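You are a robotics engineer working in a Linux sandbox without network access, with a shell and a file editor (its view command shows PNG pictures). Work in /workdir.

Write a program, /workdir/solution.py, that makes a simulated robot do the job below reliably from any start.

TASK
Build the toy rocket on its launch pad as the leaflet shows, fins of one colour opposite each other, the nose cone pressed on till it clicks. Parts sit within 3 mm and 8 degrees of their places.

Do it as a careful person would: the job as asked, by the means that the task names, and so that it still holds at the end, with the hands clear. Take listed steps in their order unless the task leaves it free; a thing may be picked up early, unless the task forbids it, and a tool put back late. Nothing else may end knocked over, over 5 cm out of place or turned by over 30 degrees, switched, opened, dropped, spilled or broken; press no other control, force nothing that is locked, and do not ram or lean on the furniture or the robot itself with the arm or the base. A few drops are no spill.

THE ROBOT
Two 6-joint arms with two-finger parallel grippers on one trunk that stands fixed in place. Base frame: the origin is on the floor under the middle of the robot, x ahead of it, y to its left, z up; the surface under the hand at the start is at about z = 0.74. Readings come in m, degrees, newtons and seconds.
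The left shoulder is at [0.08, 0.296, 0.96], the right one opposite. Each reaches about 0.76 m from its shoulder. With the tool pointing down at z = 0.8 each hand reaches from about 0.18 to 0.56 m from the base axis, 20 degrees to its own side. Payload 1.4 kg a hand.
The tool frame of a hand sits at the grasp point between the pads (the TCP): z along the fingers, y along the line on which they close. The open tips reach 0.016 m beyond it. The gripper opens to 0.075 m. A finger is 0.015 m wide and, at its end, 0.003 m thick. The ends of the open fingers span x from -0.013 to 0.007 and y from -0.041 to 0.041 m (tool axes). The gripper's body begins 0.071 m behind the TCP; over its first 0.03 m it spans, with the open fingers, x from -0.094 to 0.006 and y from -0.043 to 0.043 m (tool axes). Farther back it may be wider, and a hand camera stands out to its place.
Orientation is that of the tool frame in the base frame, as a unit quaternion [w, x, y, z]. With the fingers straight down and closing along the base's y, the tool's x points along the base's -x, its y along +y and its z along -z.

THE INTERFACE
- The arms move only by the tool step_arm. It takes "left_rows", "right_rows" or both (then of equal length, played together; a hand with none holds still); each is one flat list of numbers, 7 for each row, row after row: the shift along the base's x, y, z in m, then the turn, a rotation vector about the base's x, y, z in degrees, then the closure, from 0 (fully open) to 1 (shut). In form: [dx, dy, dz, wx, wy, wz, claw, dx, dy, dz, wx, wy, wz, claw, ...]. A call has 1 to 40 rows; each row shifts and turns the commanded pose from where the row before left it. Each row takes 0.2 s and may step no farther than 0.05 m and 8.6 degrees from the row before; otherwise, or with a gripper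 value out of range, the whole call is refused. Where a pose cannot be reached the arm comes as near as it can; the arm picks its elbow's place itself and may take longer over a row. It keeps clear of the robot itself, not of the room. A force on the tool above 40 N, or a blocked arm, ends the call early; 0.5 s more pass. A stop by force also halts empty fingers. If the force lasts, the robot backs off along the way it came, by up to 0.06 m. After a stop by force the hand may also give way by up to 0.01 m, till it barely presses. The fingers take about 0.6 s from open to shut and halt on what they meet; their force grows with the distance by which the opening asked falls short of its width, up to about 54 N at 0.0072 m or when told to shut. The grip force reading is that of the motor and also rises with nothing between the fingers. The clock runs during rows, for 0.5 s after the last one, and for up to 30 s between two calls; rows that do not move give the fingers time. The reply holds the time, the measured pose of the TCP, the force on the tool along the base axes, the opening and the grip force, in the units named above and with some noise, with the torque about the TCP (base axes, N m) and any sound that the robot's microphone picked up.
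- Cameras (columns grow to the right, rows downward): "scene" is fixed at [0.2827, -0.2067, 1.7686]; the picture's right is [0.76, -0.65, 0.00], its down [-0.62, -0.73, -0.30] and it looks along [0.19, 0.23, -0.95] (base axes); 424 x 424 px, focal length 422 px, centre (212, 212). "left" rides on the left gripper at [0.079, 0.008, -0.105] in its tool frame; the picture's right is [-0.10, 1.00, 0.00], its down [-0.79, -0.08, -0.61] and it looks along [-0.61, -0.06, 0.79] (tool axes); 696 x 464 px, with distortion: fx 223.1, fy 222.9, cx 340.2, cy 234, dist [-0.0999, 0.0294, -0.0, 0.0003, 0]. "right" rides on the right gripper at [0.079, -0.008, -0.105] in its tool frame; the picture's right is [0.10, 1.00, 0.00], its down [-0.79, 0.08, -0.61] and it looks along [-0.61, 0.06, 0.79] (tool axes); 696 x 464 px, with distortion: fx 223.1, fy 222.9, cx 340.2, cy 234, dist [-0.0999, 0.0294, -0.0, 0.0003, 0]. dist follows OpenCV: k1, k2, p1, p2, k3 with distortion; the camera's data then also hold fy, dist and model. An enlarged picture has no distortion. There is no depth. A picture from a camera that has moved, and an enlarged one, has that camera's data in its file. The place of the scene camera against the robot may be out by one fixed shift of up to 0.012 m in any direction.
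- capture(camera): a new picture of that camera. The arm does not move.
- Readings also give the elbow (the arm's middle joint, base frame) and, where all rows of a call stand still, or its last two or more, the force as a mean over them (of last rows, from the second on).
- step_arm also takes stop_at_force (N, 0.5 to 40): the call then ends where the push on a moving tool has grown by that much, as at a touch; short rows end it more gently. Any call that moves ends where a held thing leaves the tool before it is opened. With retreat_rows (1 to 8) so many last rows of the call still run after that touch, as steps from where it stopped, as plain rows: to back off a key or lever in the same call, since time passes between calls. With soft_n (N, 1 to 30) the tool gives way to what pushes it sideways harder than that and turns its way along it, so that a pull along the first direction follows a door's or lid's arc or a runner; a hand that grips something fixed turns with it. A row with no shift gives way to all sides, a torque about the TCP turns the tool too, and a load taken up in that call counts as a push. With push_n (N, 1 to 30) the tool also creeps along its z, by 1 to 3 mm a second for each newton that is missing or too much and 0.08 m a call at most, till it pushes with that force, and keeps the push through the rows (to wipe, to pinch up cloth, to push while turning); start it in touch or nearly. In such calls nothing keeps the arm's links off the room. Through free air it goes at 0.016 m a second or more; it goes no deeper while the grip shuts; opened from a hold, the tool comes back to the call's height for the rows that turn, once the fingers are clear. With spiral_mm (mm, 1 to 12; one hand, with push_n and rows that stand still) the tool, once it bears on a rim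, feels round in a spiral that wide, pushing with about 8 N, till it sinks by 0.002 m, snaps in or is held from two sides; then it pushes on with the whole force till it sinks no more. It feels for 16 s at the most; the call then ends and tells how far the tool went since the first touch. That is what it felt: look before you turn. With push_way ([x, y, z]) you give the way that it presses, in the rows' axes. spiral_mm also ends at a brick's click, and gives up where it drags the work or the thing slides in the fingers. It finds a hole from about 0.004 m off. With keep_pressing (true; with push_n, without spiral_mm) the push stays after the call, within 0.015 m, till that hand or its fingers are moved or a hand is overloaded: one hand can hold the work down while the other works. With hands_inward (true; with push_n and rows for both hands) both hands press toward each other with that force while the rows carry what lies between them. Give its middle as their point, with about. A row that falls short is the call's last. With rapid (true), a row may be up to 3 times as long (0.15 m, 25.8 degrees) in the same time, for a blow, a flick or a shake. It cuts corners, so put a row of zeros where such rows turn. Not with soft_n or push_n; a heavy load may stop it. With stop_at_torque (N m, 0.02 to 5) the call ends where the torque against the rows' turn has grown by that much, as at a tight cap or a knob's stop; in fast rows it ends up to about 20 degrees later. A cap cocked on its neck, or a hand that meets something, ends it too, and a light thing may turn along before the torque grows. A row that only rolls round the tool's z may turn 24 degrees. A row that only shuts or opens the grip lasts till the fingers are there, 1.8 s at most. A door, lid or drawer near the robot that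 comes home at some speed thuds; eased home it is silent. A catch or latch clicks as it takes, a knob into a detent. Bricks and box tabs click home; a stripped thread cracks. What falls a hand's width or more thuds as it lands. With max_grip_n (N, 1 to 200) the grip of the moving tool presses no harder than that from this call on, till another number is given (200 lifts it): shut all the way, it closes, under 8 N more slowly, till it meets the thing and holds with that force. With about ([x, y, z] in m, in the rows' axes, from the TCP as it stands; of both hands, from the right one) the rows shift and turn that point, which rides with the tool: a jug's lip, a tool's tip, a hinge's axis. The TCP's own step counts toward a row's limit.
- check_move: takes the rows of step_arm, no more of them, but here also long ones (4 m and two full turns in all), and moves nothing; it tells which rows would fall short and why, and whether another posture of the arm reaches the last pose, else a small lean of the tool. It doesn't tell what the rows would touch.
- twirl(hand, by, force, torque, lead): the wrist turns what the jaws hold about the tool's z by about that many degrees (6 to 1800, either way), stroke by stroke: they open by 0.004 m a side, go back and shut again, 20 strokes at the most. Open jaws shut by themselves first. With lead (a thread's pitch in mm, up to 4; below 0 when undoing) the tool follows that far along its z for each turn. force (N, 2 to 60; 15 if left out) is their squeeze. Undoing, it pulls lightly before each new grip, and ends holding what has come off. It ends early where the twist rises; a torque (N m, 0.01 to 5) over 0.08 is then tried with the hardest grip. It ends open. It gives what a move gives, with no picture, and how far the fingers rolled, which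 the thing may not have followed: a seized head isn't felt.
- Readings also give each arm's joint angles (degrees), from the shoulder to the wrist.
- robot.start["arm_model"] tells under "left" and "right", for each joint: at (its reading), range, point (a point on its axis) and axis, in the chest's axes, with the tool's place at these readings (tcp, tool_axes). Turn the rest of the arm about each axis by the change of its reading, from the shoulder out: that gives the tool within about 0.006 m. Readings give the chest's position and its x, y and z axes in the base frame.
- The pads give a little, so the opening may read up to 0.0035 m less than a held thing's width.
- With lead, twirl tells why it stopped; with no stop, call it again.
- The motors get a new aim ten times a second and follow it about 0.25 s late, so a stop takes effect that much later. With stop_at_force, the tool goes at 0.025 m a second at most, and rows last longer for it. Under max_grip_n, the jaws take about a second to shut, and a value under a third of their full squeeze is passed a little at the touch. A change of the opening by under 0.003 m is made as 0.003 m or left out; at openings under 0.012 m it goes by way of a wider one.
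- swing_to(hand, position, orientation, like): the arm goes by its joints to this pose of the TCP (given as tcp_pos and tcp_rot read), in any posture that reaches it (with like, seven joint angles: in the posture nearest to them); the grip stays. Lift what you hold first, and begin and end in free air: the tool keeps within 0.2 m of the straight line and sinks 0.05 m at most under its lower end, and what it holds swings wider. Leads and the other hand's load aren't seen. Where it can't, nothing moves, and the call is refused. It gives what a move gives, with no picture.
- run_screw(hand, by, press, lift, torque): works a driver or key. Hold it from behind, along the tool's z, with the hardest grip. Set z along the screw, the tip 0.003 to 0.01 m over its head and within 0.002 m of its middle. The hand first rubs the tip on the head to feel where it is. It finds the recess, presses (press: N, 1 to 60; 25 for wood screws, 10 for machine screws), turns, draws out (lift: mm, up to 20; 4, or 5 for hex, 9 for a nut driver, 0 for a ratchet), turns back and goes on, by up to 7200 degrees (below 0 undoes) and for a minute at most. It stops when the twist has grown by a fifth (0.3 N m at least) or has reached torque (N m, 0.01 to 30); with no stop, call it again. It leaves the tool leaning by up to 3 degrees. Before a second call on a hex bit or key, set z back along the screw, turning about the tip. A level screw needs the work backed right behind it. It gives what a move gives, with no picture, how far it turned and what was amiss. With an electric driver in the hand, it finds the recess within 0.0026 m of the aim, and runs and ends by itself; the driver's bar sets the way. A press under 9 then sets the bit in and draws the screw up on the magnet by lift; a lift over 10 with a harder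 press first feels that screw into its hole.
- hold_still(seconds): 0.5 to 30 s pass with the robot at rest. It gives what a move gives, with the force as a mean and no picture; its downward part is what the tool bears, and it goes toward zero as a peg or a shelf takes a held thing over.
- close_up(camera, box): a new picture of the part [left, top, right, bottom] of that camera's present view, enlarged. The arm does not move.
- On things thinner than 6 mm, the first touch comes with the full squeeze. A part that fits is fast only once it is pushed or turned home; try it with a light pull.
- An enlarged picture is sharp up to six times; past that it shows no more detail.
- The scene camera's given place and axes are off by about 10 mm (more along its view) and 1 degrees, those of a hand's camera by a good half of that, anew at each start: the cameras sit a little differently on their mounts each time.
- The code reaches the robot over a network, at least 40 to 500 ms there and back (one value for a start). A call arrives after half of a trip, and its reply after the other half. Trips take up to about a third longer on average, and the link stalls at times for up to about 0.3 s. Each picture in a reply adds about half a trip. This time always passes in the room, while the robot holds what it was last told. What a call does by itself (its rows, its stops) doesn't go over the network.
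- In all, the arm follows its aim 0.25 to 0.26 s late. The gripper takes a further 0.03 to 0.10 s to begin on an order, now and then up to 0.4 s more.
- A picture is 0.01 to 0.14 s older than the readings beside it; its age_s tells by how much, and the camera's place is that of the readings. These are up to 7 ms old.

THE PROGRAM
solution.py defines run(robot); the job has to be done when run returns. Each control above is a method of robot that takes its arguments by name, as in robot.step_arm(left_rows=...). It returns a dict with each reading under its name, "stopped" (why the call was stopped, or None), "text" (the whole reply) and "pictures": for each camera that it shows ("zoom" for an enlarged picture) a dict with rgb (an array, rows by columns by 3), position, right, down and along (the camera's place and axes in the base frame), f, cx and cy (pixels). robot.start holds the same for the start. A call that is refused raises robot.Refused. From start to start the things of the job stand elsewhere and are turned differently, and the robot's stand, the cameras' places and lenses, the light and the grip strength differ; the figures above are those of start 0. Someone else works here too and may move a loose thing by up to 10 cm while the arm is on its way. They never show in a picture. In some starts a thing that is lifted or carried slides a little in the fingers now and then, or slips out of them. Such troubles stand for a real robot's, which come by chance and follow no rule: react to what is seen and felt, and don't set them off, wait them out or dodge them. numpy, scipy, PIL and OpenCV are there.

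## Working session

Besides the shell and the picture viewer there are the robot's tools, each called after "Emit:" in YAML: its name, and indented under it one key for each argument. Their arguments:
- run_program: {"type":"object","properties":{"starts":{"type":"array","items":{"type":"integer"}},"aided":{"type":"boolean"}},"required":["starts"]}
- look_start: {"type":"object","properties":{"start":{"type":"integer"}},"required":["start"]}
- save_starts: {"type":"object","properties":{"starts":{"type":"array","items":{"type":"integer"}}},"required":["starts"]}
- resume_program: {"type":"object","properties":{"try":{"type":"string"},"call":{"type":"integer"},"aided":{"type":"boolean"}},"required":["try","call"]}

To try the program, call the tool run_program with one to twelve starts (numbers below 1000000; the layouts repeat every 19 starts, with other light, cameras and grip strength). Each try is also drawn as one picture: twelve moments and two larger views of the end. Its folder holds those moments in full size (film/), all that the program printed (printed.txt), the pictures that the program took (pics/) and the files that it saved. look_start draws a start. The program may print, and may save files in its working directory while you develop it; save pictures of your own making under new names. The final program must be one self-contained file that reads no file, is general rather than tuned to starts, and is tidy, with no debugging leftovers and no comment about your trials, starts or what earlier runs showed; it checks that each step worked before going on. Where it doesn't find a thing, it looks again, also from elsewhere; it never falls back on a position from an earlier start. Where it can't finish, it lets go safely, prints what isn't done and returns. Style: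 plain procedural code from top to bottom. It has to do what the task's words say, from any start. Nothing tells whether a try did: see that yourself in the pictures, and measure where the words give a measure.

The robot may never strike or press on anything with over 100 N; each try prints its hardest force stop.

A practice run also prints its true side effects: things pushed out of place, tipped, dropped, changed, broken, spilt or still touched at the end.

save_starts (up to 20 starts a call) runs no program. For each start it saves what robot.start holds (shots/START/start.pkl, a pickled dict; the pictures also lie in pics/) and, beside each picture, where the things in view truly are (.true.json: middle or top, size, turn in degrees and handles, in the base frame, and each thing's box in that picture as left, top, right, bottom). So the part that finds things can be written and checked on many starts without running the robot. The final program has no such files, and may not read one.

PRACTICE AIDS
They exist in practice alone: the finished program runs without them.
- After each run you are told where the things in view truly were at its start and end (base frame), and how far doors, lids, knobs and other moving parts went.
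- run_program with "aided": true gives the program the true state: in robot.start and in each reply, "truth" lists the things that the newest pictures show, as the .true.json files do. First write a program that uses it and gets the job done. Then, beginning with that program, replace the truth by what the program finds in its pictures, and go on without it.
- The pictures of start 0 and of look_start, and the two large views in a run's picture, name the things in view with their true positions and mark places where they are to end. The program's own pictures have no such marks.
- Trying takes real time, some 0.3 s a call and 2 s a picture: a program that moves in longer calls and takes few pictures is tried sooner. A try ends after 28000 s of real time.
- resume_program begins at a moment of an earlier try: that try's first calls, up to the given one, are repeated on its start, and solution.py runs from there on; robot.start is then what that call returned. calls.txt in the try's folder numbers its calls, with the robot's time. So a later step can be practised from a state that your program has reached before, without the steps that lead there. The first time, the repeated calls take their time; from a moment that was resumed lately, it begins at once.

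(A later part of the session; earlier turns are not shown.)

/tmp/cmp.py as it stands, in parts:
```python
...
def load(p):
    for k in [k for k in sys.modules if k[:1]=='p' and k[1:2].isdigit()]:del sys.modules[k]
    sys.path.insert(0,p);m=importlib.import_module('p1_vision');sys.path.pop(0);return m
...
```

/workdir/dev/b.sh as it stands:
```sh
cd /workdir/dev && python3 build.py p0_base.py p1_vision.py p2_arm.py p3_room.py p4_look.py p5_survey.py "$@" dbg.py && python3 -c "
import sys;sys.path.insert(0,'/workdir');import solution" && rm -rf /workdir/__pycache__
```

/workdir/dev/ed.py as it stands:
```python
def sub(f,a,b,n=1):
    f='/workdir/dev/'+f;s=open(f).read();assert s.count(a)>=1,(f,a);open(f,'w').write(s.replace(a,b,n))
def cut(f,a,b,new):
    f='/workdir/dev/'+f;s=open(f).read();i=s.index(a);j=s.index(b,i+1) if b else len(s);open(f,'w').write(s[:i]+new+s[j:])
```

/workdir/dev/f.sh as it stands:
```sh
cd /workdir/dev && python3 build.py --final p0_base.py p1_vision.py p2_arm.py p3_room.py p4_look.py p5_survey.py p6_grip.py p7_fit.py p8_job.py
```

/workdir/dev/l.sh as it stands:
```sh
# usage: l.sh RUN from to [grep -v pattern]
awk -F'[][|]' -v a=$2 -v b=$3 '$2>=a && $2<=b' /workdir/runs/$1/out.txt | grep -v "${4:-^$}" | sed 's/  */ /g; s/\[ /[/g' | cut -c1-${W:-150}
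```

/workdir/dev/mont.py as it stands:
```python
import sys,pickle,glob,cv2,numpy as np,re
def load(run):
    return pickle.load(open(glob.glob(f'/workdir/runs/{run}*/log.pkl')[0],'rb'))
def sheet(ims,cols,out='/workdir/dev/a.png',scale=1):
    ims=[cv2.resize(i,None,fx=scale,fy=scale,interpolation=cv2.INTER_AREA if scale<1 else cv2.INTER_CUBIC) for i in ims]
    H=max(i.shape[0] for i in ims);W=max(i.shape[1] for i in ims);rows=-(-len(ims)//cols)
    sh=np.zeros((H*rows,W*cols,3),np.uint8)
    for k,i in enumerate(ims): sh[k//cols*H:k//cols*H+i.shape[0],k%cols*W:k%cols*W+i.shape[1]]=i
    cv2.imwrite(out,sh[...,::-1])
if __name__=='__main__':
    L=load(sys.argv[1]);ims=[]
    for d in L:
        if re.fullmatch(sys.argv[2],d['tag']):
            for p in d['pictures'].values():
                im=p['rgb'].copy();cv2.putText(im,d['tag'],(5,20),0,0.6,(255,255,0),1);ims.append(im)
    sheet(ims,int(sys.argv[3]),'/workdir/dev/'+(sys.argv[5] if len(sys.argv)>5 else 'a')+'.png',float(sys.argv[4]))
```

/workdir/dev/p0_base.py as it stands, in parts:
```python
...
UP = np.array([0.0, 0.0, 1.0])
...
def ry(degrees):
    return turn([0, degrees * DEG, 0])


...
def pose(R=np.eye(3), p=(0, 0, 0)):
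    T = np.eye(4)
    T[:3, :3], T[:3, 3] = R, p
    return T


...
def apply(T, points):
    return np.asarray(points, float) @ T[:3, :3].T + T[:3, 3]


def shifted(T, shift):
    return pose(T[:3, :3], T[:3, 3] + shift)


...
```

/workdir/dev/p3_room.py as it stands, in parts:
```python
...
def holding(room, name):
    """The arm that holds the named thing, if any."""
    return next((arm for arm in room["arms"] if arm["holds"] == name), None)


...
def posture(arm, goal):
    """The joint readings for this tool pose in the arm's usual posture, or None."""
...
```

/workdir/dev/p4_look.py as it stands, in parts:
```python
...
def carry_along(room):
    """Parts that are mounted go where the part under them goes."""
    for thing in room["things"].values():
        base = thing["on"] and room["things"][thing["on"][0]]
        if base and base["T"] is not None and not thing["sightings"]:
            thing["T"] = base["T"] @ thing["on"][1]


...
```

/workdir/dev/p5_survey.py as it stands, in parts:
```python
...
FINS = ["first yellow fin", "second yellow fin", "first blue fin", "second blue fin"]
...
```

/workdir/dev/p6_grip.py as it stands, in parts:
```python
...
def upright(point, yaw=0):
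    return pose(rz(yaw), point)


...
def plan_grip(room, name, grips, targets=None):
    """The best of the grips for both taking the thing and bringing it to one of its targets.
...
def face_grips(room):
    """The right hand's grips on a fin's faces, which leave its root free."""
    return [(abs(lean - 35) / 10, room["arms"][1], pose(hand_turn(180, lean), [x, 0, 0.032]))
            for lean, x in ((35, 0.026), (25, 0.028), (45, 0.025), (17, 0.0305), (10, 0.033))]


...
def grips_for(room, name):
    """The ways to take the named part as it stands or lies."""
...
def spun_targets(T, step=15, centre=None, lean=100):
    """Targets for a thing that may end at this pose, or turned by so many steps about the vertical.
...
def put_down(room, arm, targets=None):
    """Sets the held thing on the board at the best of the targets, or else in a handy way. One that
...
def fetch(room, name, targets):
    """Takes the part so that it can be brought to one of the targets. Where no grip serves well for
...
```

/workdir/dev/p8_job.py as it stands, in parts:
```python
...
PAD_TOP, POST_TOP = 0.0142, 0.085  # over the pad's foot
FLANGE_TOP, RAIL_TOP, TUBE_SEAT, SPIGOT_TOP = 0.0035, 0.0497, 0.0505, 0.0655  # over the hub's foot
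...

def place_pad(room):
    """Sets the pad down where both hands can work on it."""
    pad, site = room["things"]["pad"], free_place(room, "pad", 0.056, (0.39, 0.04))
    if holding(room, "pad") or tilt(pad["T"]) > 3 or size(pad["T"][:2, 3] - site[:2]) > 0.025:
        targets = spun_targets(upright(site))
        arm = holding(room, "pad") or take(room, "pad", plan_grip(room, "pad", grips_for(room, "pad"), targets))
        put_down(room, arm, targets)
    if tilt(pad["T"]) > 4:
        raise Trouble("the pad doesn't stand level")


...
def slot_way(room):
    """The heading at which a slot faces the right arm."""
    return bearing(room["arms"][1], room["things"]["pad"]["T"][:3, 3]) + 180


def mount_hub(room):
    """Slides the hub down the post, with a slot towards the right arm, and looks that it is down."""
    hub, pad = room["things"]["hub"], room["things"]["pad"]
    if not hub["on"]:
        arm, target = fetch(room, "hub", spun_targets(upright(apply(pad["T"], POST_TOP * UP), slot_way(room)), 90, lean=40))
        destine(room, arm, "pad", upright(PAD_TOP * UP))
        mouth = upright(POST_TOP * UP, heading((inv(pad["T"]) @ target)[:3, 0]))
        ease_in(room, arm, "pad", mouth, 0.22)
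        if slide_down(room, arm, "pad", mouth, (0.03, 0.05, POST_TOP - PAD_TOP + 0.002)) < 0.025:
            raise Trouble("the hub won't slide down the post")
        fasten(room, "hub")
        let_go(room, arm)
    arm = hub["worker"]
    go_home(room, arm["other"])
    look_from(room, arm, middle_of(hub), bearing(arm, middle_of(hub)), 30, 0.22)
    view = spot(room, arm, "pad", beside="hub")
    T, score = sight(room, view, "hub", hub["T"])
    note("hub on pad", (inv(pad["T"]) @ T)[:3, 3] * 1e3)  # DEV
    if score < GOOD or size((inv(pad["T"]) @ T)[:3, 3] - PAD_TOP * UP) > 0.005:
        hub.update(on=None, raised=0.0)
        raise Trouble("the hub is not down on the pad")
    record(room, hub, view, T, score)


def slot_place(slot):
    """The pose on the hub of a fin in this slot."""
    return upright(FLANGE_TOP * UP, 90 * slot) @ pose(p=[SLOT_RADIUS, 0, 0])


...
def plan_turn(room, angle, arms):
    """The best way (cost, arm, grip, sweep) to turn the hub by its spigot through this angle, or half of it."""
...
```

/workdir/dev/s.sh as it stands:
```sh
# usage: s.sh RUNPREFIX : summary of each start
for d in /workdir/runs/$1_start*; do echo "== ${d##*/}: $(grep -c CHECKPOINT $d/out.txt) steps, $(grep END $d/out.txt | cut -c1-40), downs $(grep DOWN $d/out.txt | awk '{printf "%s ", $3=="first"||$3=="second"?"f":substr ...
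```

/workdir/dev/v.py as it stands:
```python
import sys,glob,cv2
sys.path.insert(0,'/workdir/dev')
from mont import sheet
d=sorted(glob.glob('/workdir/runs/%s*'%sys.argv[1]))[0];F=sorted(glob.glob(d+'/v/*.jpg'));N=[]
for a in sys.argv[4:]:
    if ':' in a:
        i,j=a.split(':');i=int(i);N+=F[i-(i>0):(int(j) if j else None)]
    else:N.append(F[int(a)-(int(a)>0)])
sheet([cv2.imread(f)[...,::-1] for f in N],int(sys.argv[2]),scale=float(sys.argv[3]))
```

```bash
cd /workdir/dev; cat o10.py; cat > o14.py <<'E'
import pickle,sys,builtins
builtins.note=lambda *a:None;builtins.shown=lambda *a:None
from p8_job import *
room=pickle.load(open('/workdir/runs/%s/ck_4.pkl'%sys.argv[1],'rb'))[0];th=room['things'];L,R=room['arms']
for n in FINS:th[n].update(T=None,on=None)
keep={n:th[n]['T'] for n in('tube','cone')}
for x in (0.30,0.34,0.39,0.44,0.48):
    row=[]
    for y in (-0.05,0,0.04,0.09,0.13):
        th['pad'].update(T=upright([x,y,room['floor']]),sightings=[]);th['hub']['sightings']=[]
        th['hub']['on']='pad',upright(PAD_TOP*UP,slot_way(room));carry_along(room)
        mouth=th['hub']['T']@shifted(slot_place(0),(RAIL_TOP-FLANGE_TOP)*UP)
        ok=''.join('F' if all(posture(R,mouth@T@g) is not None for T in(pose(ry(-4),[.008,0,.018]),pose(p=-.046*UP))) else '-' for _,_,g in face_grips(room))
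        t=plan_turn(room,90,room['arms'])[0]
        tu=plan_grip(room,'tube',grips_for(room,'tube'),spun_targets(upright(apply(th['hub']['T'],SPIGOT_TOP*UP)),10,lean=40))[0]
        th['cone']['T']=upright([x,y,room['floor']+.147]);c=plan_grip(room,'cone',grips_for(room,'cone'))[0];th['cone']['T']=keep['cone']
        row.append('%s t%3.0f u%3.0f c%3.0f'%(ok,t,tu,c))
    print(x,' | '.join(row))
E
time python3 o14.py 028_start130
```

```text
import sys,pickle,time
sys.path.insert(0,'/workdir');import solution as S
from solution import *
S.note=lambda *a:None
for run,ck,name in (('023_start8',8,'tube'),('023_start5',2,'hub')):
  room=pickle.load(open('/workdir/runs/%s/ck_%d.pkl'%(run,ck),'rb'))[0];th=room['things'];sh=th[name]['shape'];print(run,th['pad']['T'][:3,3],room['far'])
  for a in room['arms']:a['q']=posture(a,home_pose(a))
  for c in ((0.37,0.23),(0.3,0.26),(0.42,0.3)):
    o=''
    for yaw in range(0,360,30):
      T=pose(rz(yaw)@ry(90)@rz(45));th[name]['T']=shifted(T,np.r_[c,room['floor']]-[*apply(T,sh['middle'])[:2],foot_of(sh,T)])
      t0=time.time();p=plan_grip(room,name,grips_for(room,name),handy_targets(room,name));o+=' %d:%.1f%s'%(yaw,p[0],p[1]['side'][0] if p[1] else '')
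    print(c,o,'%.1fs'%(time.time()-t0),flush=True)
0.3 FF-FF t  1 u  1 c  0 | FFFFF t  1 u  1 c  0 | FFFFF t  1 u  1 c  0 | FFFFF t  1 u  1 c  0 | FFFFF t  2 u  1 c  0
0.34 FFFFF t  1 u  1 c  0 | FFFFF t  1 u  1 c  0 | FFFFF t  1 u  1 c  0 | FFFFF t  1 u  1 c  0 | FFFFF t  2 u  1 c  0
0.39 FFFFF t  1 u  1 c  0 | FFFFF t  1 u  1 c  0 | FFFFF t  1 u  1 c  0 | FFFFF t  2 u  1 c  0 | FFFF- t  2 u  1 c  0
0.44 FFFFF t  3 u  1 c  0 | FFFFF t  3 u  1 c  0 | FFFFF t  4 u  1 c  0 | FFFF- t  4 u  1 c  0 | FFF-- t  5 u  1 c  0
0.48 FFFFF t 89 u  3 c  0 | FFFFF tinf u  2 c  1 | FFFF- t113 u  2 c  0 | FFF-- t108 u  2 c  0 | F-F-- t109 u  1 c  0
real	0m13.787s
user	0m16.827s
sys	0m0.430s
```

```bash
cd /workdir/dev; cat > /tmp/e.py <<'E'
from ed import *
sub('p8_job.py','''def place_pad(room):
    """Sets the pad down where both hands can work on it."""''','''def place_pad(room, within=0.025):
    """Sets the pad down where both hands can work on it, unless it stands within so many metres of there."""''')
sub('p8_job.py','''site[:2]) > 0.025:
''','''site[:2]) > within:
        if holding(room, "hub"):
            put_down(room, holding(room, "hub"))
''')
sub('p8_job.py','''    if not hub["on"]:
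        arm, target = fetch(room, "hub",''','''    if not hub["on"]:
        place_pad(room, 0.05)
        arm, target = fetch(room, "hub",''')
E
PYTHONPATH=. python3 /tmp/e.py; grep -n "^RESUME\|^CAP" dbg.py; sh b.sh p6_grip.py p7_fit.py p8_job.py
```

```text
71:CAP=1300
72:RESUME=None
```

Emit:
run_program:
  starts: [213,216,219,221,222,223,227,225,210,217,220,224]

```text
start 213: the program ran to its end; ended at 1270 s after 731 calls; force stops 0; side effects: none; picture: runs/030_start213/film.png
truly, at the start (base frame, m): launch pad middle [0.483, 0.041, 0.791], turned -8.0 degrees; fin hub middle [0.335, 0.088, 0.782], turned -108.0 degrees; yellow rocket fin middle [0.359, -0.092, 0.775], turned -179.0 degrees; blue rocket fin middle [0.36, -0.128, 0.775], turned -179.0 degrees; yellow rocket fin middle [0.36, -0.164, 0.775], turned -179.0 degrees; blue rocket fin middle [0.361, -0.2, 0.775], turned -179.0 degrees; rocket body tube middle [0.378, 0.359, 0.796], turned -31.0 degrees; nose cone middle [0.477, 0.164, 0.769], turned -20.0 degrees; fin holder middle [0.358, -0.146, 0.756], turned -89.0 degrees; green project board middle [0.346, 0.044, 0.744], turned -89.0 degrees
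truly, at the end (base frame, m): launch pad middle [0.43, 0.03, 0.791], turned -10.0 degrees; fin hub middle [0.43, 0.029, 0.796], turned 133.0 degrees; yellow rocket fin middle [0.404, 0.057, 0.789], turned 133.0 degrees; blue rocket fin middle [0.458, 0.055, 0.789], turned 43.0 degrees; yellow rocket fin middle [0.456, 0.001, 0.789], turned -47.0 degrees; blue rocket fin middle [0.403, 0.003, 0.789], turned -137.0 degrees; rocket body tube middle [0.431, 0.029, 0.86], turned -83.0 degrees; nose cone middle [0.908, 0.139, 0.76], turned -98.0 degrees; fin holder middle [0.358, -0.141, 0.756], turned -90.0 degrees; green project board middle [0.346, 0.044, 0.744], turned -89.0 degrees
Trouble: the left arm was stopped in row 36 (left hand): the held thing left the tool; the commanded pose is now the measured one
Trouble: can't find the cone
Trouble: can't find the cone
Trouble: the cone is not where it was
Trouble: can't find the cone
Trouble: the cone is not where it was
Trouble: the cone is not where it was
Not done: the nose cone

start 216: the program ran to its end; ended at 734 s after 400 calls; force stops 0; side effects: none; picture: runs/030_start216/film.png
truly, at the start (base frame, m): launch pad middle [0.399, 0.008, 0.791], turned -145.0 degrees; fin hub middle [0.274, -0.096, 0.782], turned -24.0 degrees; yellow rocket fin middle [0.359, -0.201, 0.775], turned -178.0 degrees; blue rocket fin middle [0.361, -0.237, 0.775], turned -178.0 degrees; yellow rocket fin middle [0.362, -0.273, 0.775], turned -178.0 degrees; blue rocket fin middle [0.363, -0.309, 0.775], turned -178.0 degrees; rocket body tube middle [0.468, 0.147, 0.796], turned 137.0 degrees; nose cone middle [0.275, 0.216, 0.769], turned 68.0 degrees; green project board middle [0.343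, -0.066, 0.744], turned -88.0 degrees; fin holder middle [0.359, -0.255, 0.756], turned -88.0 degrees
truly, at the end (base frame, m): launch pad middle [0.399, 0.008, 0.791], turned -145.0 degrees; fin hub middle [0.399, 0.008, 0.796], turned 43.0 degrees; yellow rocket fin middle [0.425, -0.02, 0.789], turned -47.0 degrees; blue rocket fin middle [0.427, 0.034, 0.789], turned 43.0 degrees; yellow rocket fin middle [0.374, 0.036, 0.789], turned 133.0 degrees; blue rocket fin middle [0.371, -0.018, 0.789], turned -137.0 degrees; rocket body tube middle [0.4, 0.008, 0.86], turned 114.0 degrees; nose cone middle [0.4, 0.008, 0.929], turned 139.0 degrees; fin holder middle [0.36, -0.254, 0.756], turned -88.0 degrees; green project board middle [0.343, -0.066, 0.744], turned -88.0 degrees
The rocket is built.

start 219: the program ran to its end; ended at 784 s after 435 calls; force stops 0; side effects: none; picture: runs/030_start219/film.png
truly, at the start (base frame, m): launch pad middle [0.428, 0.167, 0.791], turned 128.0 degrees; fin hub middle [0.244, 0.107, 0.782], turned -68.0 degrees; yellow rocket fin middle [0.34, -0.084, 0.775], turned 177.0 degrees; blue rocket fin middle [0.338, -0.12, 0.775], turned 177.0 degrees; yellow rocket fin middle [0.336, -0.156, 0.775], turned 177.0 degrees; blue rocket fin middle [0.334, -0.192, 0.775], turned 177.0 degrees; rocket body tube middle [0.405, 0.327, 0.796], turned 119.0 degrees; nose cone middle [0.251, 0.277, 0.769], turned -9.0 degrees; fin holder middle [0.336, -0.138, 0.756], turned -93.0 degrees; green project board middle [0.337, 0.053, 0.744], turned -93.0 degrees
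truly, at the end (base frame, m): launch pad middle [0.397, 0.043, 0.791], turned 116.0 degrees; fin hub middle [0.397, 0.043, 0.796], turned 136.0 degrees; yellow rocket fin middle [0.37, 0.069, 0.789], turned 136.0 degrees; blue rocket fin middle [0.423, 0.07, 0.789], turned 46.0 degrees; yellow rocket fin middle [0.424, 0.016, 0.789], turned -44.0 degrees; blue rocket fin middle [0.37, 0.015, 0.789], turned -134.0 degrees; rocket body tube middle [0.398, 0.043, 0.86], turned 75.0 degrees; nose cone middle [0.398, 0.043, 0.929], turned 120.0 degrees; fin holder middle [0.336, -0.131, 0.756], turned -93.0 degrees; green project board middle [0.337, 0.053, 0.744], turned -93.0 degrees
The rocket is built.

start 221: the program ran to its end; ended at 874 s after 459 calls; force stops 0; side effects: none; picture: runs/030_start221/film.png
truly, at the start (base frame, m): launch pad middle [0.576, 0.037, 0.791], turned -13.0 degrees; fin hub middle [0.403, -0.001, 0.782], turned 102.0 degrees; yellow rocket fin middle [0.441, -0.127, 0.775], turned 179.0 degrees; blue rocket fin middle [0.44, -0.163, 0.775], turned 179.0 degrees; yellow rocket fin middle [0.439, -0.199, 0.775], turned 179.0 degrees; blue rocket fin middle [0.439, -0.235, 0.775], turned 179.0 degrees; rocket body tube middle [0.361, 0.272, 0.796], turned 116.0 degrees; nose cone middle [0.538, 0.31, 0.769], turned 72.0 degrees; fin holder middle [0.438, -0.181, 0.756], turned -91.0 degrees; green project board middle [0.433, 0.009, 0.744], turned -91.0 degrees
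truly, at the end (base frame, m): launch pad middle [0.365, 0.118, 0.791], turned -24.0 degrees; fin hub middle [0.365, 0.118, 0.796], turned -125.0 degrees; yellow rocket fin middle [0.396, 0.096, 0.789], turned -36.0 degrees; blue rocket fin middle [0.388, 0.148, 0.789], turned 55.0 degrees; yellow rocket fin middle [0.334, 0.14, 0.789], turned 145.0 degrees; blue rocket fin middle [0.343, 0.087, 0.789], turned -126.0 degrees; rocket body tube middle [0.365, 0.117, 0.86], turned 89.0 degrees; nose cone middle [0.365, 0.117, 0.929], turned 32.0 degrees; fin holder middle [0.437, -0.179, 0.756], turned -90.0 degrees
The rocket is built.

start 222: the program ran to its end; ended at 951 s after 444 calls; force stops 0; side effects: none; picture: runs/030_start222/film.png
truly, at the start (base frame, m): launch pad middle [0.488, -0.101, 0.791], turned 65.0 degrees; fin hub middle [0.304, 0.128, 0.782], turned -111.0 degrees; yellow rocket fin middle [0.357, -0.151, 0.775], turned -180.0 degrees; blue rocket fin middle [0.357, -0.187, 0.775], turned -180.0 degrees; yellow rocket fin middle [0.357, -0.223, 0.775], turned -180.0 degrees; blue rocket fin middle [0.357, -0.259, 0.775], turned -180.0 degrees; rocket body tube middle [0.471, 0.209, 0.796], turned -56.0 degrees; nose cone middle [0.581, 0.039, 0.76], turned -139.0 degrees; fin holder middle [0.355, -0.205, 0.756], turned -90.0 degrees; green project board middle [0.345, -0.015, 0.744], turned -90.0 degrees; rocket leaflet middle [0.716, -0.111, 0.873], turned -84.0 degrees
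truly, at the end (base frame, m): launch pad middle [0.393, 0.033, 0.791], turned 91.0 degrees; fin hub middle [0.393, 0.034, 0.796], turned 134.0 degrees; yellow rocket fin middle [0.367, 0.061, 0.789], turned 134.0 degrees; blue rocket fin middle [0.421, 0.06, 0.789], turned 44.0 degrees; yellow rocket fin middle [0.42, 0.006, 0.789], turned -46.0 degrees; blue rocket fin middle [0.366, 0.007, 0.789], turned -136.0 degrees; rocket body tube middle [0.393, 0.034, 0.86], turned -85.0 degrees; nose cone middle [0.393, 0.034, 0.929], turned 68.0 degrees; fin holder middle [0.355, -0.2, 0.756], turned -89.0 degrees; green project board middle [0.345, -0.015, 0.744], turned -90.0 degrees
The rocket is built.

start 223: the program ran to its end; ended at 902 s after 447 calls; force stops 0; side effects: none; picture: runs/030_start223/film.png
truly, at the start (base frame, m): launch pad middle [0.525, 0.037, 0.791], turned -162.0 degrees; fin hub middle [0.375, 0.024, 0.782], turned 163.0 degrees; yellow rocket fin middle [0.414, -0.225, 0.775], turned -178.0 degrees; blue rocket fin middle [0.415, -0.261, 0.775], turned -178.0 degrees; yellow rocket fin middle [0.417, -0.297, 0.775], turned -178.0 degrees; blue rocket fin middle [0.418, -0.333, 0.775], turned -178.0 degrees; rocket body tube middle [0.443, 0.211, 0.796], turned -151.0 degrees; nose cone middle [0.314, 0.119, 0.769], turned 25.0 degrees; green project board middle [0.398, -0.09, 0.744], turned -88.0 degrees; fin holder middle [0.414, -0.279, 0.756], turned -88.0 degrees
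truly, at the end (base frame, m): launch pad middle [0.434, 0.108, 0.791], turned -163.0 degrees; fin hub middle [0.434, 0.108, 0.796], turned 47.0 degrees; yellow rocket fin middle [0.406, 0.134, 0.789], turned 137.0 degrees; blue rocket fin middle [0.46, 0.135, 0.789], turned 47.0 degrees; yellow rocket fin middle [0.461, 0.081, 0.789], turned -43.0 degrees; blue rocket fin middle [0.408, 0.08, 0.789], turned -134.0 degrees; rocket body tube middle [0.434, 0.107, 0.86], turned -163.0 degrees; nose cone middle [0.434, 0.107, 0.929], turned 89.0 degrees; fin holder middle [0.414, -0.28, 0.756], turned -88.0 degrees; green project board middle [0.398, -0.09, 0.744], turned -88.0 degrees
The rocket is built.

start 227: the program ran to its end; ended at 769 s after 435 calls; force stops 0; side effects: none; picture: runs/030_start227/film.png
truly, at the start (base frame, m): launch pad middle [0.496, 0.049, 0.791], turned -9.0 degrees; fin hub middle [0.263, 0.055, 0.782], turned -91.0 degrees; yellow rocket fin middle [0.361, -0.123, 0.775], turned 178.0 degrees; blue rocket fin middle [0.36, -0.159, 0.775], turned 178.0 degrees; yellow rocket fin middle [0.359, -0.195, 0.775], turned 178.0 degrees; blue rocket fin middle [0.358, -0.231, 0.775], turned 178.0 degrees; rocket body tube middle [0.378, 0.209, 0.796], turned -160.0 degrees; nose cone middle [0.318, 0.298, 0.769], turned -94.0 degrees; fin holder middle [0.358, -0.177, 0.756], turned -92.0 degrees; green project board middle [0.354, 0.013, 0.744], turned -92.0 degrees; rocket leaflet middle [0.718, -0.11, 0.873], turned -94.0 degrees
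truly, at the end (base frame, m): launch pad middle [0.4, 0.04, 0.791], turned -8.0 degrees; fin hub middle [0.401, 0.04, 0.796], turned -43.0 degrees; yellow rocket fin middle [0.428, 0.014, 0.789], turned -43.0 degrees; blue rocket fin middle [0.427, 0.068, 0.789], turned 47.0 degrees; yellow rocket fin middle [0.373, 0.066, 0.789], turned 137.0 degrees; blue rocket fin middle [0.375, 0.012, 0.789], turned -133.0 degrees; rocket body tube middle [0.401, 0.04, 0.86], turned -177.0 degrees; nose cone middle [0.401, 0.04, 0.929], turned 156.0 degrees; fin holder middle [0.357, -0.173, 0.756], turned -90.0 degrees; green project board middle [0.354, 0.013, 0.744], turned -92.0 degrees
Trouble: the right arm was stopped in row 9 (right hand): the held thing left the tool; the commanded pose is now the measured one
Trouble: the right arm was stopped in row 7 (right hand): the held thing left the tool; the commanded pose is now the measured one
The rocket is built.

start 225: the program ran to its end; ended at 1027 s after 542 calls; force stops 0; side effects: none; picture: runs/030_start225/film.png
truly, at the start (base frame, m): launch pad middle [0.424, 0.061, 0.791], turned 98.0 degrees; fin hub middle [0.219, 0.002, 0.782], turned 67.0 degrees; yellow rocket fin middle [0.314, -0.12, 0.775], turned 174.0 degrees; blue rocket fin middle [0.31, -0.156, 0.775], turned 174.0 degrees; yellow rocket fin middle [0.307, -0.192, 0.775], turned 174.0 degrees; blue rocket fin middle [0.303, -0.228, 0.775], turned 174.0 degrees; rocket body tube middle [0.314, 0.267, 0.796], turned 6.0 degrees; nose cone middle [0.414, 0.211, 0.769], turned 61.0 degrees; fin holder middle [0.307, -0.174, 0.756], turned -96.0 degrees; green project board middle [0.315, 0.016, 0.744], turned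 -96.0 degrees; rocket leaflet middle [0.675, -0.129, 0.873], turned -108.0 degrees
truly, at the end (base frame, m): launch pad middle [0.39, 0.03, 0.791], turned 102.0 degrees; fin hub middle [0.39, 0.03, 0.796], turned -135.0 degrees; yellow rocket fin middle [0.417, 0.056, 0.789], turned 45.0 degrees; blue rocket fin middle [0.31, -0.155, 0.775], turned 174.0 degrees; yellow rocket fin middle [0.307, -0.207, 0.777], turned 175.0 degrees; blue rocket fin middle [0.303, -0.229, 0.776], turned 174.0 degrees; rocket body tube middle [0.305, 0.275, 0.796], turned 23.0 degrees; nose cone middle [0.414, 0.211, 0.769], turned 61.0 degrees; fin holder middle [0.307, -0.173, 0.756], turned -96.0 degrees; green project board middle [0.315, 0.016, 0.744], turned -96.0 degrees
Trouble: the hub is not where it was
Trouble: the right arm was stopped in row 9 (right hand): the held thing left the tool; the commanded pose is now the measured one
Trouble: the second yellow fin is not where it was
Trouble: the second yellow fin is not where it was
Trouble: the holder is not where it was
Trouble: can't find the second yellow fin
Trouble: can't find the second yellow fin
Trouble: the second yellow fin is not where it was
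Not done: the second yellow fin, the first blue fin, the second blue fin, the body tube, the nose cone

start 210: the program ran to its end; ended at 778 s after 442 calls; force stops 0; side effects: none; picture: runs/030_start210/film.png
truly, at the start (base frame, m): launch pad middle [0.567, 0.044, 0.791], turned 43.0 degrees; fin hub middle [0.353, 0.014, 0.782], turned -172.0 degrees; yellow rocket fin middle [0.445, -0.087, 0.775], turned -178.0 degrees; blue rocket fin middle [0.447, -0.123, 0.775], turned -178.0 degrees; yellow rocket fin middle [0.448, -0.159, 0.775], turned -178.0 degrees; blue rocket fin middle [0.449, -0.195, 0.775], turned -178.0 degrees; rocket body tube middle [0.435, 0.268, 0.796], turned 91.0 degrees; nose cone middle [0.463, 0.199, 0.769], turned -78.0 degrees; green project board middle [0.428, 0.048, 0.744], turned -88.0 degrees; fin holder middle [0.446, -0.141, 0.756], turned -88.0 degrees
truly, at the end (base frame, m): launch pad middle [0.454, 0.051, 0.791], turned 31.0 degrees; fin hub middle [0.454, 0.051, 0.796], turned -48.0 degrees; yellow rocket fin middle [0.479, 0.022, 0.789], turned -48.0 degrees; blue rocket fin middle [0.482, 0.077, 0.789], turned 42.0 degrees; yellow rocket fin middle [0.429, 0.079, 0.789], turned 132.0 degrees; blue rocket fin middle [0.426, 0.025, 0.789], turned -138.0 degrees; rocket body tube middle [0.454, 0.051, 0.86], turned 61.0 degrees; nose cone middle [0.454, 0.051, 0.929], turned 111.0 degrees; fin holder middle [0.445, -0.142, 0.756], turned -88.0 degrees; green project board middle [0.428, 0.049, 0.744], turned -88.0 degrees
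The rocket is built.

start 217: the program ran to its end; ended at 920 s after 498 calls; force stops 0; side effects: none; picture: runs/030_start217/film.png
truly, at the start (base frame, m): launch pad middle [0.393, 0.15, 0.791], turned -105.0 degrees; fin hub middle [0.279, 0.159, 0.782], turned -67.0 degrees; yellow rocket fin middle [0.351, -0.04, 0.775], turned -178.0 degrees; blue rocket fin middle [0.352, -0.076, 0.775], turned -178.0 degrees; yellow rocket fin middle [0.353, -0.112, 0.775], turned -178.0 degrees; blue rocket fin middle [0.354, -0.148, 0.775], turned -178.0 degrees; rocket body tube middle [0.364, 0.492, 0.761], turned -4.0 degrees; nose cone middle [0.283, -0.029, 0.769], turned 21.0 degrees; green project board middle [0.335, 0.095, 0.744], turned -88.0 degrees; fin holder middle [0.351, -0.094, 0.756], turned -88.0 degrees
truly, at the end (base frame, m): launch pad middle [0.394, 0.072, 0.791], turned -118.0 degrees; fin hub middle [0.394, 0.072, 0.796], turned -130.0 degrees; yellow rocket fin middle [0.365, 0.097, 0.789], turned 140.0 degrees; blue rocket fin middle [0.419, 0.101, 0.789], turned 50.0 degrees; yellow rocket fin middle [0.423, 0.047, 0.789], turned -40.0 degrees; blue rocket fin middle [0.369, 0.043, 0.789], turned -130.0 degrees; rocket body tube middle [0.394, 0.072, 0.86], turned 176.0 degrees; nose cone middle [0.394, 0.072, 0.929], turned 78.0 degrees; fin holder middle [0.351, -0.091, 0.756], turned -89.0 degrees; green project board middle [0.335, 0.095, 0.744], turned -88.0 degrees
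The rocket is built.

start 220: the program ran to its end; ended at 844 s after 435 calls; force stops 0; side effects: none; picture: runs/030_start220/film.png
truly, at the start (base frame, m): launch pad middle [0.406, 0.026, 0.791], turned 126.0 degrees; fin hub middle [0.242, 0.083, 0.782], turned -116.0 degrees; yellow rocket fin middle [0.353, -0.141, 0.775], turned 179.0 degrees; blue rocket fin middle [0.352, -0.177, 0.775], turned 179.0 degrees; yellow rocket fin middle [0.352, -0.213, 0.775], turned 179.0 degrees; blue rocket fin middle [0.351, -0.249, 0.775], turned 179.0 degrees; rocket body tube middle [0.346, 0.18, 0.796], turned 166.0 degrees; nose cone middle [0.454, 0.177, 0.769], turned 137.0 degrees; fin holder middle [0.35, -0.195, 0.756], turned -91.0 degrees; green project board middle [0.342, -0.005, 0.744], turned -91.0 degrees; rocket leaflet middle [0.674, 0.07, 0.873], turned -109.0 degrees
truly, at the end (base frame, m): launch pad middle [0.406, 0.026, 0.791], turned 126.0 degrees; fin hub middle [0.406, 0.026, 0.796], turned 131.0 degrees; yellow rocket fin middle [0.381, 0.055, 0.789], turned 131.0 degrees; blue rocket fin middle [0.435, 0.051, 0.789], turned 41.0 degrees; yellow rocket fin middle [0.431, -0.003, 0.789], turned -49.0 degrees; blue rocket fin middle [0.377, 0.001, 0.789], turned -139.0 degrees; rocket body tube middle [0.406, 0.025, 0.86], turned 147.0 degrees; nose cone middle [0.406, 0.025, 0.929], turned 148.0 degrees; fin holder middle [0.351, -0.186, 0.756], turned -90.0 degrees
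The rocket is built.

start 224: the program ran to its end; ended at 828 s after 449 calls; force stops 0; side effects: none; picture: runs/030_start224/film.png
truly, at the start (base frame, m): launch pad middle [0.403, 0.027, 0.791], turned -134.0 degrees; fin hub middle [0.255, -0.043, 0.782], turned -78.0 degrees; yellow rocket fin middle [0.304, -0.133, 0.775], turned -178.0 degrees; blue rocket fin middle [0.305, -0.169, 0.775], turned -178.0 degrees; yellow rocket fin middle [0.306, -0.205, 0.775], turned -178.0 degrees; blue rocket fin middle [0.307, -0.241, 0.775], turned -178.0 degrees; rocket body tube middle [0.27, 0.263, 0.796], turned -142.0 degrees; nose cone middle [0.376, 0.252, 0.769], turned -149.0 degrees; fin holder middle [0.304, -0.187, 0.756], turned -88.0 degrees; green project board middle [0.289, 0.003, 0.744], turned -88.0 degrees; rocket leaflet middle [0.671, -0.03, 0.873], turned -108.0 degrees
truly, at the end (base frame, m): launch pad middle [0.372, 0.043, 0.791], turned -135.0 degrees; fin hub middle [0.371, 0.043, 0.796], turned 47.0 degrees; yellow rocket fin middle [0.399, 0.016, 0.789], turned -43.0 degrees; blue rocket fin middle [0.397, 0.071, 0.789], turned 47.0 degrees; yellow rocket fin middle [0.343, 0.069, 0.789], turned 137.0 degrees; blue rocket fin middle [0.345, 0.015, 0.789], turned -133.0 degrees; rocket body tube middle [0.371, 0.042, 0.86], turned -163.0 degrees; nose cone middle [0.371, 0.042, 0.929], turned 114.0 degrees; fin holder middle [0.304, -0.187, 0.756], turned -88.0 degrees
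The rocket is built.
```

```bash
cd /workdir/dev; N=4 sh s.sh 030 | grep -v "^\[" ; awk '/CHECKPOINT 9/{f=1} f' ../runs/030_start213/out.txt | sed 's/  */ /g; s/\[ /[/g' | cut -c1-150 | head -48
```

```text
== 030_start210: 10 steps, [442|129] END 1.12e+03 126, downs h f f f f t c 
== 030_start213: 9 steps, [731|301] END 1.5e+03 204, downs h f f f f t 
== 030_start216: 10 steps, [400|132] END 1.14e+03 131, downs h f f f f t c c 
== 030_start217: 10 steps, [498|150] END 1.28e+03 148, downs h f f f f t c 
== 030_start219: 10 steps, [435|135] END 1.1e+03 128, downs h f f f f t c 
== 030_start220: 10 steps, [435|132] END 1.15e+03 133, downs h f f f f t c 
== 030_start221: 10 steps, [459|143] END 1.22e+03 139, downs h f f f f f t c 
== 030_start222: 10 steps, [444|140] END 1.28e+03 137, downs h f f f f t c 
== 030_start223: 10 steps, [447|146] END 1.27e+03 150, downs h f f f f t c 
== 030_start224: 10 steps, [449|141] END 1.17e+03 145, downs h f f f f f t c 
== 030_start225: 5 steps, [542|279] END 1.3e+03 262, downs h f 
== 030_start227: 10 steps, [435|141] END 1.12e+03 132, downs h f f f f t c 
[421|130] CHECKPOINT 9 421
[421|130] plan cone inf
[421|130] free place cone [0. 0.37 0.23]
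[421|130] free place cone [0.096 0.43 -0.17 ]
[421|130] plan cone 4.6 left [0.393 -0.155 -0.906] [-3.1 0.5 24.5]
[421|130] travel right [0.29 -0.36 1.02] routes [55.8] 20
[423|130] travel left [0.45 0.164 0.83 ] routes [33.1] 20
[425|131] sight cone left [0.85] [0.7 -0.2 -1.8 -0.1 -0.4 0.3]
[427|132] sight cone left [0.879] [-0.052 -0.322 0.079 -0.081 -0.075 -0.195]
[429|132] at grip cone [-0.215 -0.21 -1.115]
[431|132] width 41.5 of 42.4 27.5
[433|133] sight cone left [0.756 0.747] [0.141 -0.019 0.494 -0.159 -0.097 -0.432]
[433|133] free place cone [0. 0.37 0.23]
[433|133] free place cone [0.096 0.43 -0.17 ]
[433|133] target cone 3.49
[433|133] travel left [0.368 0.223 0.806] routes [40.1] 20
[435|134] sight cone left [0.847] [-0.14 -0.422 -0.766 -0.182 -0.018 -0.267]
[437|134] put down [0.895 0.504 0.992 0.152 -0.27 0.274]
[441|135] sight cone left [0.859] [-6.4 2. 1.6 -0.2 -0.7 -3.1]
[441|135] plan cone 1.88 left [-0.158 -0.474 -0.866] [-3.8 0.5 28.2]
[442|135] travel left [0.368 0.242 0.829] routes [9.7 26.1] 18.7
[444|136] sight cone left [0.861] [-1.2 -1.9 1.7 -0.6 0.2 0.2]
[446|137] sight cone left [0.884] [-0.387 -0.342 -0.165 0.061 -0.011 0.035]
[447|137] at grip cone [0.273 0.469 -0.468]
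[449|137] width 41.5 of 42.4 27.1
[451|138] sight cone left [0.801] [0.145 0.062 0.186 0.075 -0.055 -0.115]
[451|138] target cone 0.829
[451|138] travel left [0.418 0.022 0.955] routes [-12.4 -9.9 -6.8 -5.8 3.8 22. ] 17.6
[452|138] >> step_arm {} stopped in row 36 (left hand): the held thing left the tool; the commanded pose is now the measured one ['heard: thud', 'stop
[452|138] TROUBLE the left arm was stopped in row 36 (left hand): the held thing left the tool; the commanded pose is now the measured one
[457|138] travel left [0.29 0.36 1.02] routes [85.5] 20
[459|138] travel left [0.27 0.17 1.03] routes [84.7] 20
[462|140] search pad left [0.409 0.042 0.771] 0.944 [0.421 0.023 0.745] 0.701 0.744
[463|141] search holder left [0.334 -0.119 0.771] 0.981 [0.349 -0.152 0.741] 0.565 0.74
[464|142] search cone left [0.539 -0.068 0.771] 0.504 [0.554 -0.114 0.757] 113 0.723
[464|142] travel left [0.27 0.36 1.02] routes [69.1] 20
[467|144] search cone left [0.567 -0.153 0.771] 0.404 [0.545 -0.173 0.785] 105 0.757
[468|145] search cone left [0.414 -0.005 0.771] 0.293 [0.39 0.058 0.794] 101 0.767
[469|146] search cone left [0.446 0.029 0.771] 0.287 [0.41 0.014 0.757] 97.4 0.733
[469|146] travel left [0.33 0.16 0.98] routes [70.1] 20
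[472|148] search cone left [0.441 0.028 0.771] 0.374 [0.414 0.033 0.76 ] 3.12 0.759
[472|148] travel left [0.29 0.36 1.02] routes [85.5] 20
[473|148] travel right [0.27 -0.17 1.03] routes [94.6] 20
[476|150] search cone right [0.532 0.144 0.771] 0.33 [0.52 0.122 0.788] 104 0.76
[477|151] search cone right [0.417 0.02 0.771] 0.344 [0.405 0.008 0.768] 4.52 0.767
[477|151] travel right [0.27 -0.36 1.02] routes [74.5] 20
[480|153] search cone right [0.566 0.216 0.771] 0.389 [0.586 0.192 0.788] 104 0.76
[481|154] search cone right [0.413 0.021 0.771] 0.327 [0.401 -0.006 0.784] 108 0.753
```

```bash
cd /workdir/dev; grep -n "CHECKPOINT\|TROUBLE" ../runs/030_start225/out.txt | cut -c1-120
```

```text
69:[57|47] CHECKPOINT 1 57
83:[83|52] CHECKPOINT 2 83
106:[110|58] TROUBLE the hub is not where it was
166:[159|75] CHECKPOINT 3 159
175:[162|76] CHECKPOINT 4 162
208:[196|86] CHECKPOINT 5 196
227:[224|91] TROUBLE the right arm was stopped in row 9 (right hand): the held thing left the tool; the commanded pose i
277:[261|109] TROUBLE the second yellow fin is not where it was
326:[295|126] TROUBLE the second yellow fin is not where it was
357:[311|133] TROUBLE the holder is not where it was
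435:[386|180] TROUBLE can't find the second yellow fin
514:[463|230] TROUBLE can't find the second yellow fin
598:[541|279] TROUBLE the second yellow fin is not where it was
```

```bash
cd /workdir/dev; W=150 sh l.sh 030_start225 83 112 "look from" | cut -c1-140 | head -26; echo ...; W=150 sh l.sh 030_start225 218 312 "travel\|look from\|    \|search [ptc]" | cut -c1-140 | head -70
```

```text
[83|52] sight pad right [0.883] [-1.7 -2.1 -3.6 0.8 0.6 -0. ]
[83|52] CHECKPOINT 2 83
[83|52] free place pad [0. 0.39 0.04]
[83|52] plan hub 9.46 right [-0.392 0.01 -0.92 ] [0. 0. 69.]
[83|52] free place hub [0.084 0.35 0.29 ]
[83|52] free place hub [0.096 0.4 -0.17 ]
[83|52] plan hub 7.1 left [-0.147 0.117 -0.982] [0. 0. 69.]
[83|52] travel right [0.29 -0.36 1.02] routes [17.5] 15.1
[85|52] travel left [0.219 0.002 0.876] routes [26.9] 20
[87|53] sight hub left [0.925] [0.2 1. 6.5 -0.3 -0.1 -0.2]
[92|54] sight hub left [0.874] [-0.454 -0.232 -0.513 0.35 0.055 0.035]
[95|54] at grip hub [0.261 0.283 0.64 ]
[97|54] width 27.9 of 28.8 26.5
[99|55] sight hub left [0.846] [0.169 -0.081 -0.56 0.313 -0.164 -0.172]
[99|55] free place hub [0.082 0.35 0.29 ]
[99|55] free place hub [0.099 0.4 -0.17 ]
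[99|55] target hub 0.0797
[99|55] travel left [0.35 0.29 0.853] routes [11. 24.3] 20
[101|56] sight hub left [0.767 0.502 0.568 0.532 0.522 0.561 0.752] [0.359 -0.099 -0.258 0.117 0.158 0.194]
[103|56] put down [-0.467 0.134 0.22 0.05 0.212 -0.024]
[107|57] sight hub left [0.784 0.363 0.336 0.372 0.467 0.525 0.783] [-1.2 -0.3 1. 0. 1.3 -0.4]
[107|57] plan hub 0.465 left [0.389 0.107 -0.915] [0. 0. 40.]
[108|57] travel left [0.337 0.286 0.849] routes [22.5] 18.4
[110|58] sight hub left [0.13 0.105 0.122 0.094 0.123 0.085 0.137] [0.8 2.3 -1. -0.2 0.2 1.5]
[110|58] TROUBLE the hub is not where it was
...
[219|91] sight holder right [0.751 0.488 0.569 0.751] [0.569 0.839 -0.056 0.048 0.559 0.137]
[219|91] proud second yellow fin 0.865 [-0.128 0.201 -0.208 0.229 0.11 0.346]
[221|91] at grip second yellow fin [-0.214 -0.114 0.696]
[223|91] width 3.4 of 4 32.2
[224|91] >> step_arm {} stopped in row 9 (right hand): the held thing left the tool; the commanded pose is now the measured one ['stopped in
[224|91] TROUBLE the right arm was stopped in row 9 (right hand): the held thing left the tool; the commanded pose is now the measured one
[235|94] search holder left [0.296 -0.144 0.773] 0.632 [0.305 -0.175 0.746] 2.55 0.743
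[241|98] sight holder right [0.528 0.169 0.528 0.528] [-0.6 4.4 0.1 2.4 0.2 0.8]
[241|98] fin first blue fin [0.029 0.029 0.029]
[241|98] fin first blue fin [0.032 0.829 0.829]
[241|98] fin second yellow fin [0.074 0.017]
[241|98] fin second blue fin [0.114 0.541]
[243|99] sight holder right [0.518 0.145 0.203 0.501] [1.2 -2.1 4.8 -2.7 -6. -0.5]
[243|99] fin second yellow fin [0.045]
[243|99] fin second yellow fin [0.124]
[247|101] search second yellow fin left [0.344 0.027 0.773] 0.241 [0.362 -0.002 0.719] 4.5 0.719
[248|102] search second yellow fin left [0.308 -0.204 0.773] 0.441 [0.316 -0.292 0.718] 98.6 0.707
[249|103] search second yellow fin left [0.402 0.063 0.773] 0.428 [0.439 0.028 0.768] 92.6 0.762
[252|105] search second yellow fin left [0.38 0.054 0.773] 0.579 [0.401 0.04 0.759] 1.72 0.758
[255|107] search second yellow fin left [0.306 -0.211 0.773] 0.567 [0.326 -0.213 0.765] 93.1 0.759
[258|108] sight hub right [0.919] [0.766 0.664 0.253 0.471 -0.067 -0.288]
[258|108] quarters [583.2 445.6 371.5 434. ] {2: 'yellow'} [[205, 18, 0], [180, 55, 0], [0, 0, 0], [174, 61, 0]]
[258|108] plan second yellow fin 29.6 right [0.087 -0.002 -0.996] [22.8 11. 7.4]
[261|109] sight second yellow fin right [0.24 0.067] [-4.6 13.2 23.3 -1.3 2.9 -4.3]
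[261|109] TROUBLE the second yellow fin is not where it was
[270|112] search holder left [0.296 -0.145 0.773] 0.642 [0.305 -0.176 0.746] 2.96 0.743
[276|116] sight holder right [0.563 0.163 0.563 0.456] [-0.6 6.1 -1.3 3. 0.6 0.1]
[276|116] fin first blue fin [0.018 0.022 0.022]
[276|116] fin first blue fin [0.082 0.862 0.862]
[276|116] fin second yellow fin [0.077 0.031]
[276|116] fin second blue fin [0.079 0.572]
[278|117] sight holder right [0.502 0.152 0.201 0.494] [1.1 -3.4 5.4 -3. -6.2 -0.5]
[278|117] fin second yellow fin [0.007]
[278|117] fin second yellow fin [0.129]
[282|119] search second yellow fin left [0.308 -0.204 0.773] 0.489 [0.336 -0.221 0.752] 103 0.738
[283|120] search second yellow fin left [0.385 0.053 0.773] 0.423 [0.44 0.028 0.768] 92.4 0.762
[286|122] search second yellow fin left [0.38 0.054 0.773] 0.578 [0.4 0.042 0.761] 1.82 0.759
[289|124] search second yellow fin left [0.305 -0.211 0.773] 0.561 [0.326 -0.215 0.764] 93.2 0.757
[292|125] sight hub right [0.92] [1.175 0.351 0.175 0.459 -0.039 -0.348]
[292|125] quarters [587.1 445.4 372.2 439.4] {2: 'yellow'} [[207, 18, 0], [179, 56, 0], [0, 0, 0], [176, 59, 0]]
[292|125] plan second yellow fin 30.1 right [0.087 -0.002 -0.996] [22.8 11. 7.4]
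[295|126] sight second yellow fin right [0.246 0.103] [-4.3 14.3 24.6 -2.1 3.7 -4. ]
[295|126] TROUBLE the second yellow fin is not where it was
[304|129] search holder left [0.297 -0.147 0.773] 0.635 [0.305 -0.175 0.746] 2.53 0.743
[309|132] sight holder right [0.572 0.172 0.573 0.458] [-0.2 5.4 -1.7 2.6 0.5 0.7]
[309|132] fin first blue fin [0.026 0.027 0.027]
[309|132] fin first blue fin [0.033 0.848 0.848]
[309|132] fin second yellow fin [0.068 0.02 ]
[309|132] fin second blue fin [0.098 0.543]
[311|133] sight holder right [0.499 0.152 0.2 0.494] [0.8 -3.4 6.2 -3. -6.5 -0.5]
[311|133] TROUBLE the holder is not where it was
```

```bash
cd /workdir/dev; python3 v.py 030_start225 3 0.72 57 58 94 98 99 102 105 107 109
```

```text
(no output)
```

View /workdir/dev/a.png

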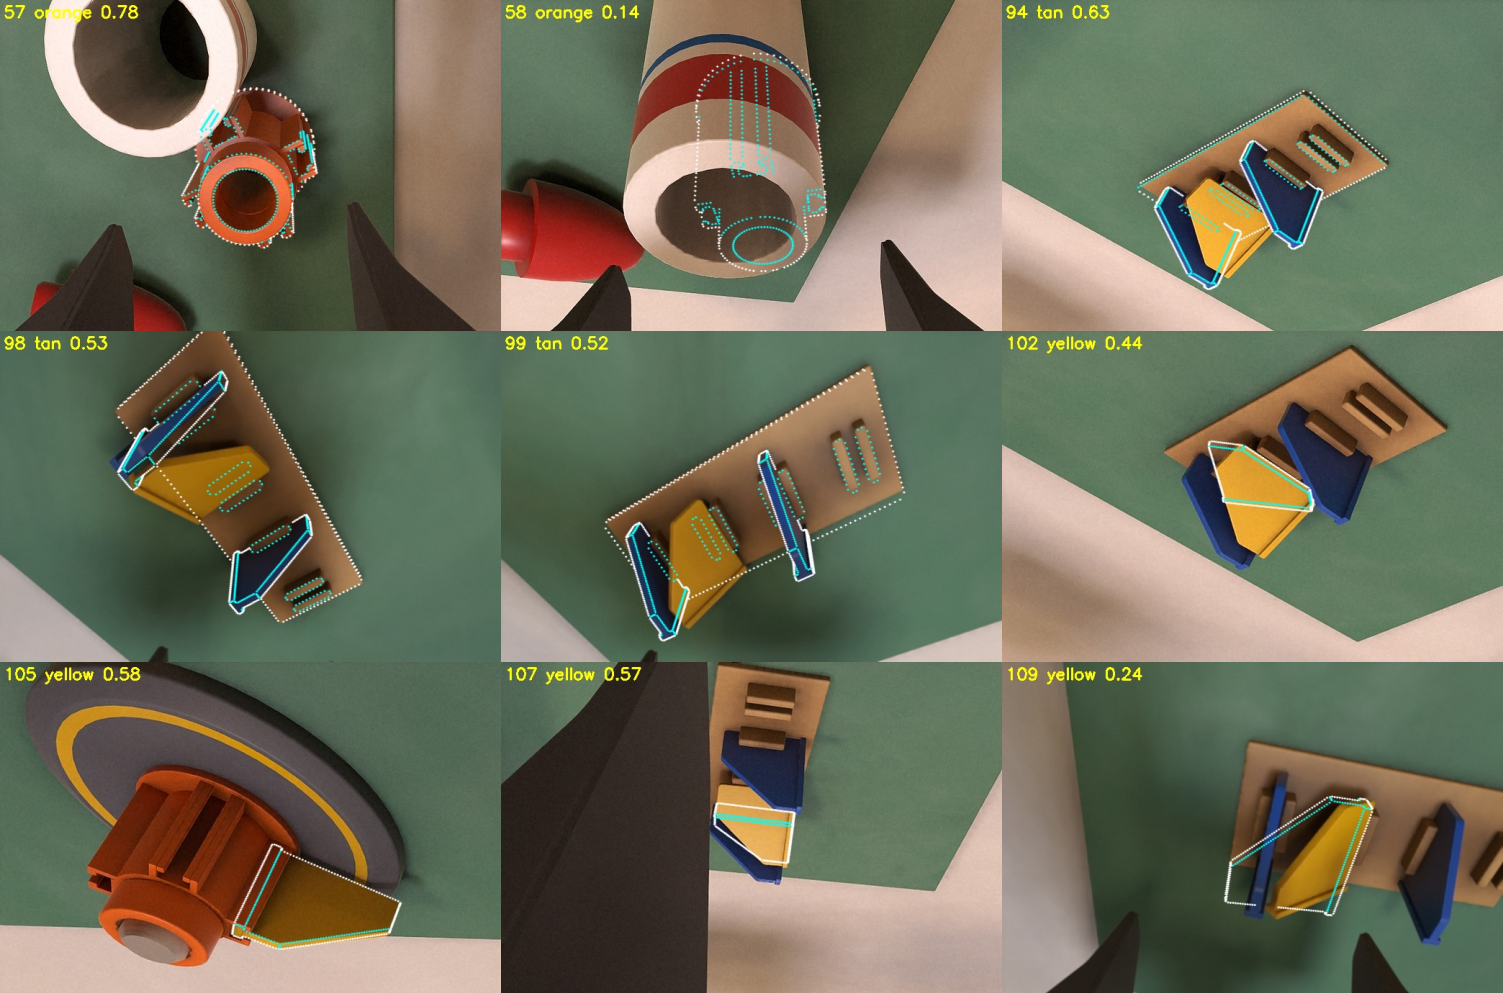

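```bash
cd /workdir/dev; grep -n "search tube\|   tube\|moved" ../runs/030_start225/out.txt | sed 's/  */ /g; s/\[ /[/g' | cut -c1-140 | head -14
```

```text
11:[12|9] search tube left [0.41 0.218 0.774] 0.158 [0.466 0.171 0.787] 91 0.764
13:[13|10] search tube left [0.634 -0.271 0.774] 0.228 [0.59 -0.321 0.786] 91.8 0.762
15:[16|12] search tube left [0.415 0.222 0.774] 0.158 [0.506 0.17 0.75 ] 91.7 0.726
17:[17|13] search tube left [0.323 0.263 0.774] 0.928 [0.311 0.271 0.748] 0.897 0.748
31:[32|27] search tube left [0.406 0.212 0.778] 0.161 [0.41 0.207 0.857] 175 0.761
33:[33|28] search tube left [0.577 -0.303 0.778] 0.478 [0.64 -0.265 0.778] 90.3 0.756
34:[34|29] search tube left [0.7 -0.131 0.778] 0.565 [0.633 -0.092 0.781] 91.3 0.758
35:[34|29] moved [323.3 -357.2 29.5] [58.9 68.9 -0.6]
60:[57|47] tube [0.67 -0.119 0.777] 91.4
112:[121|63] search tube left [0.404 0.211 0.775] 0.165 [0.457 0.168 0.797] 91.8 0.772
114:[122|64] search tube left [0.713 -0.106 0.775] 0.136 [0.738 -0.03 0.793] 90.3 0.771
115:[123|65] search tube left [0.307 0.277 0.775] 0.906 [0.306 0.278 0.748] 0.866 0.748
116:[123|65] moved [-330.7 365.7 -25.2] [-58.8 -69.5 1.1]
121:[124|65] tube [0.306 0.278 0.795] 0.838
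```

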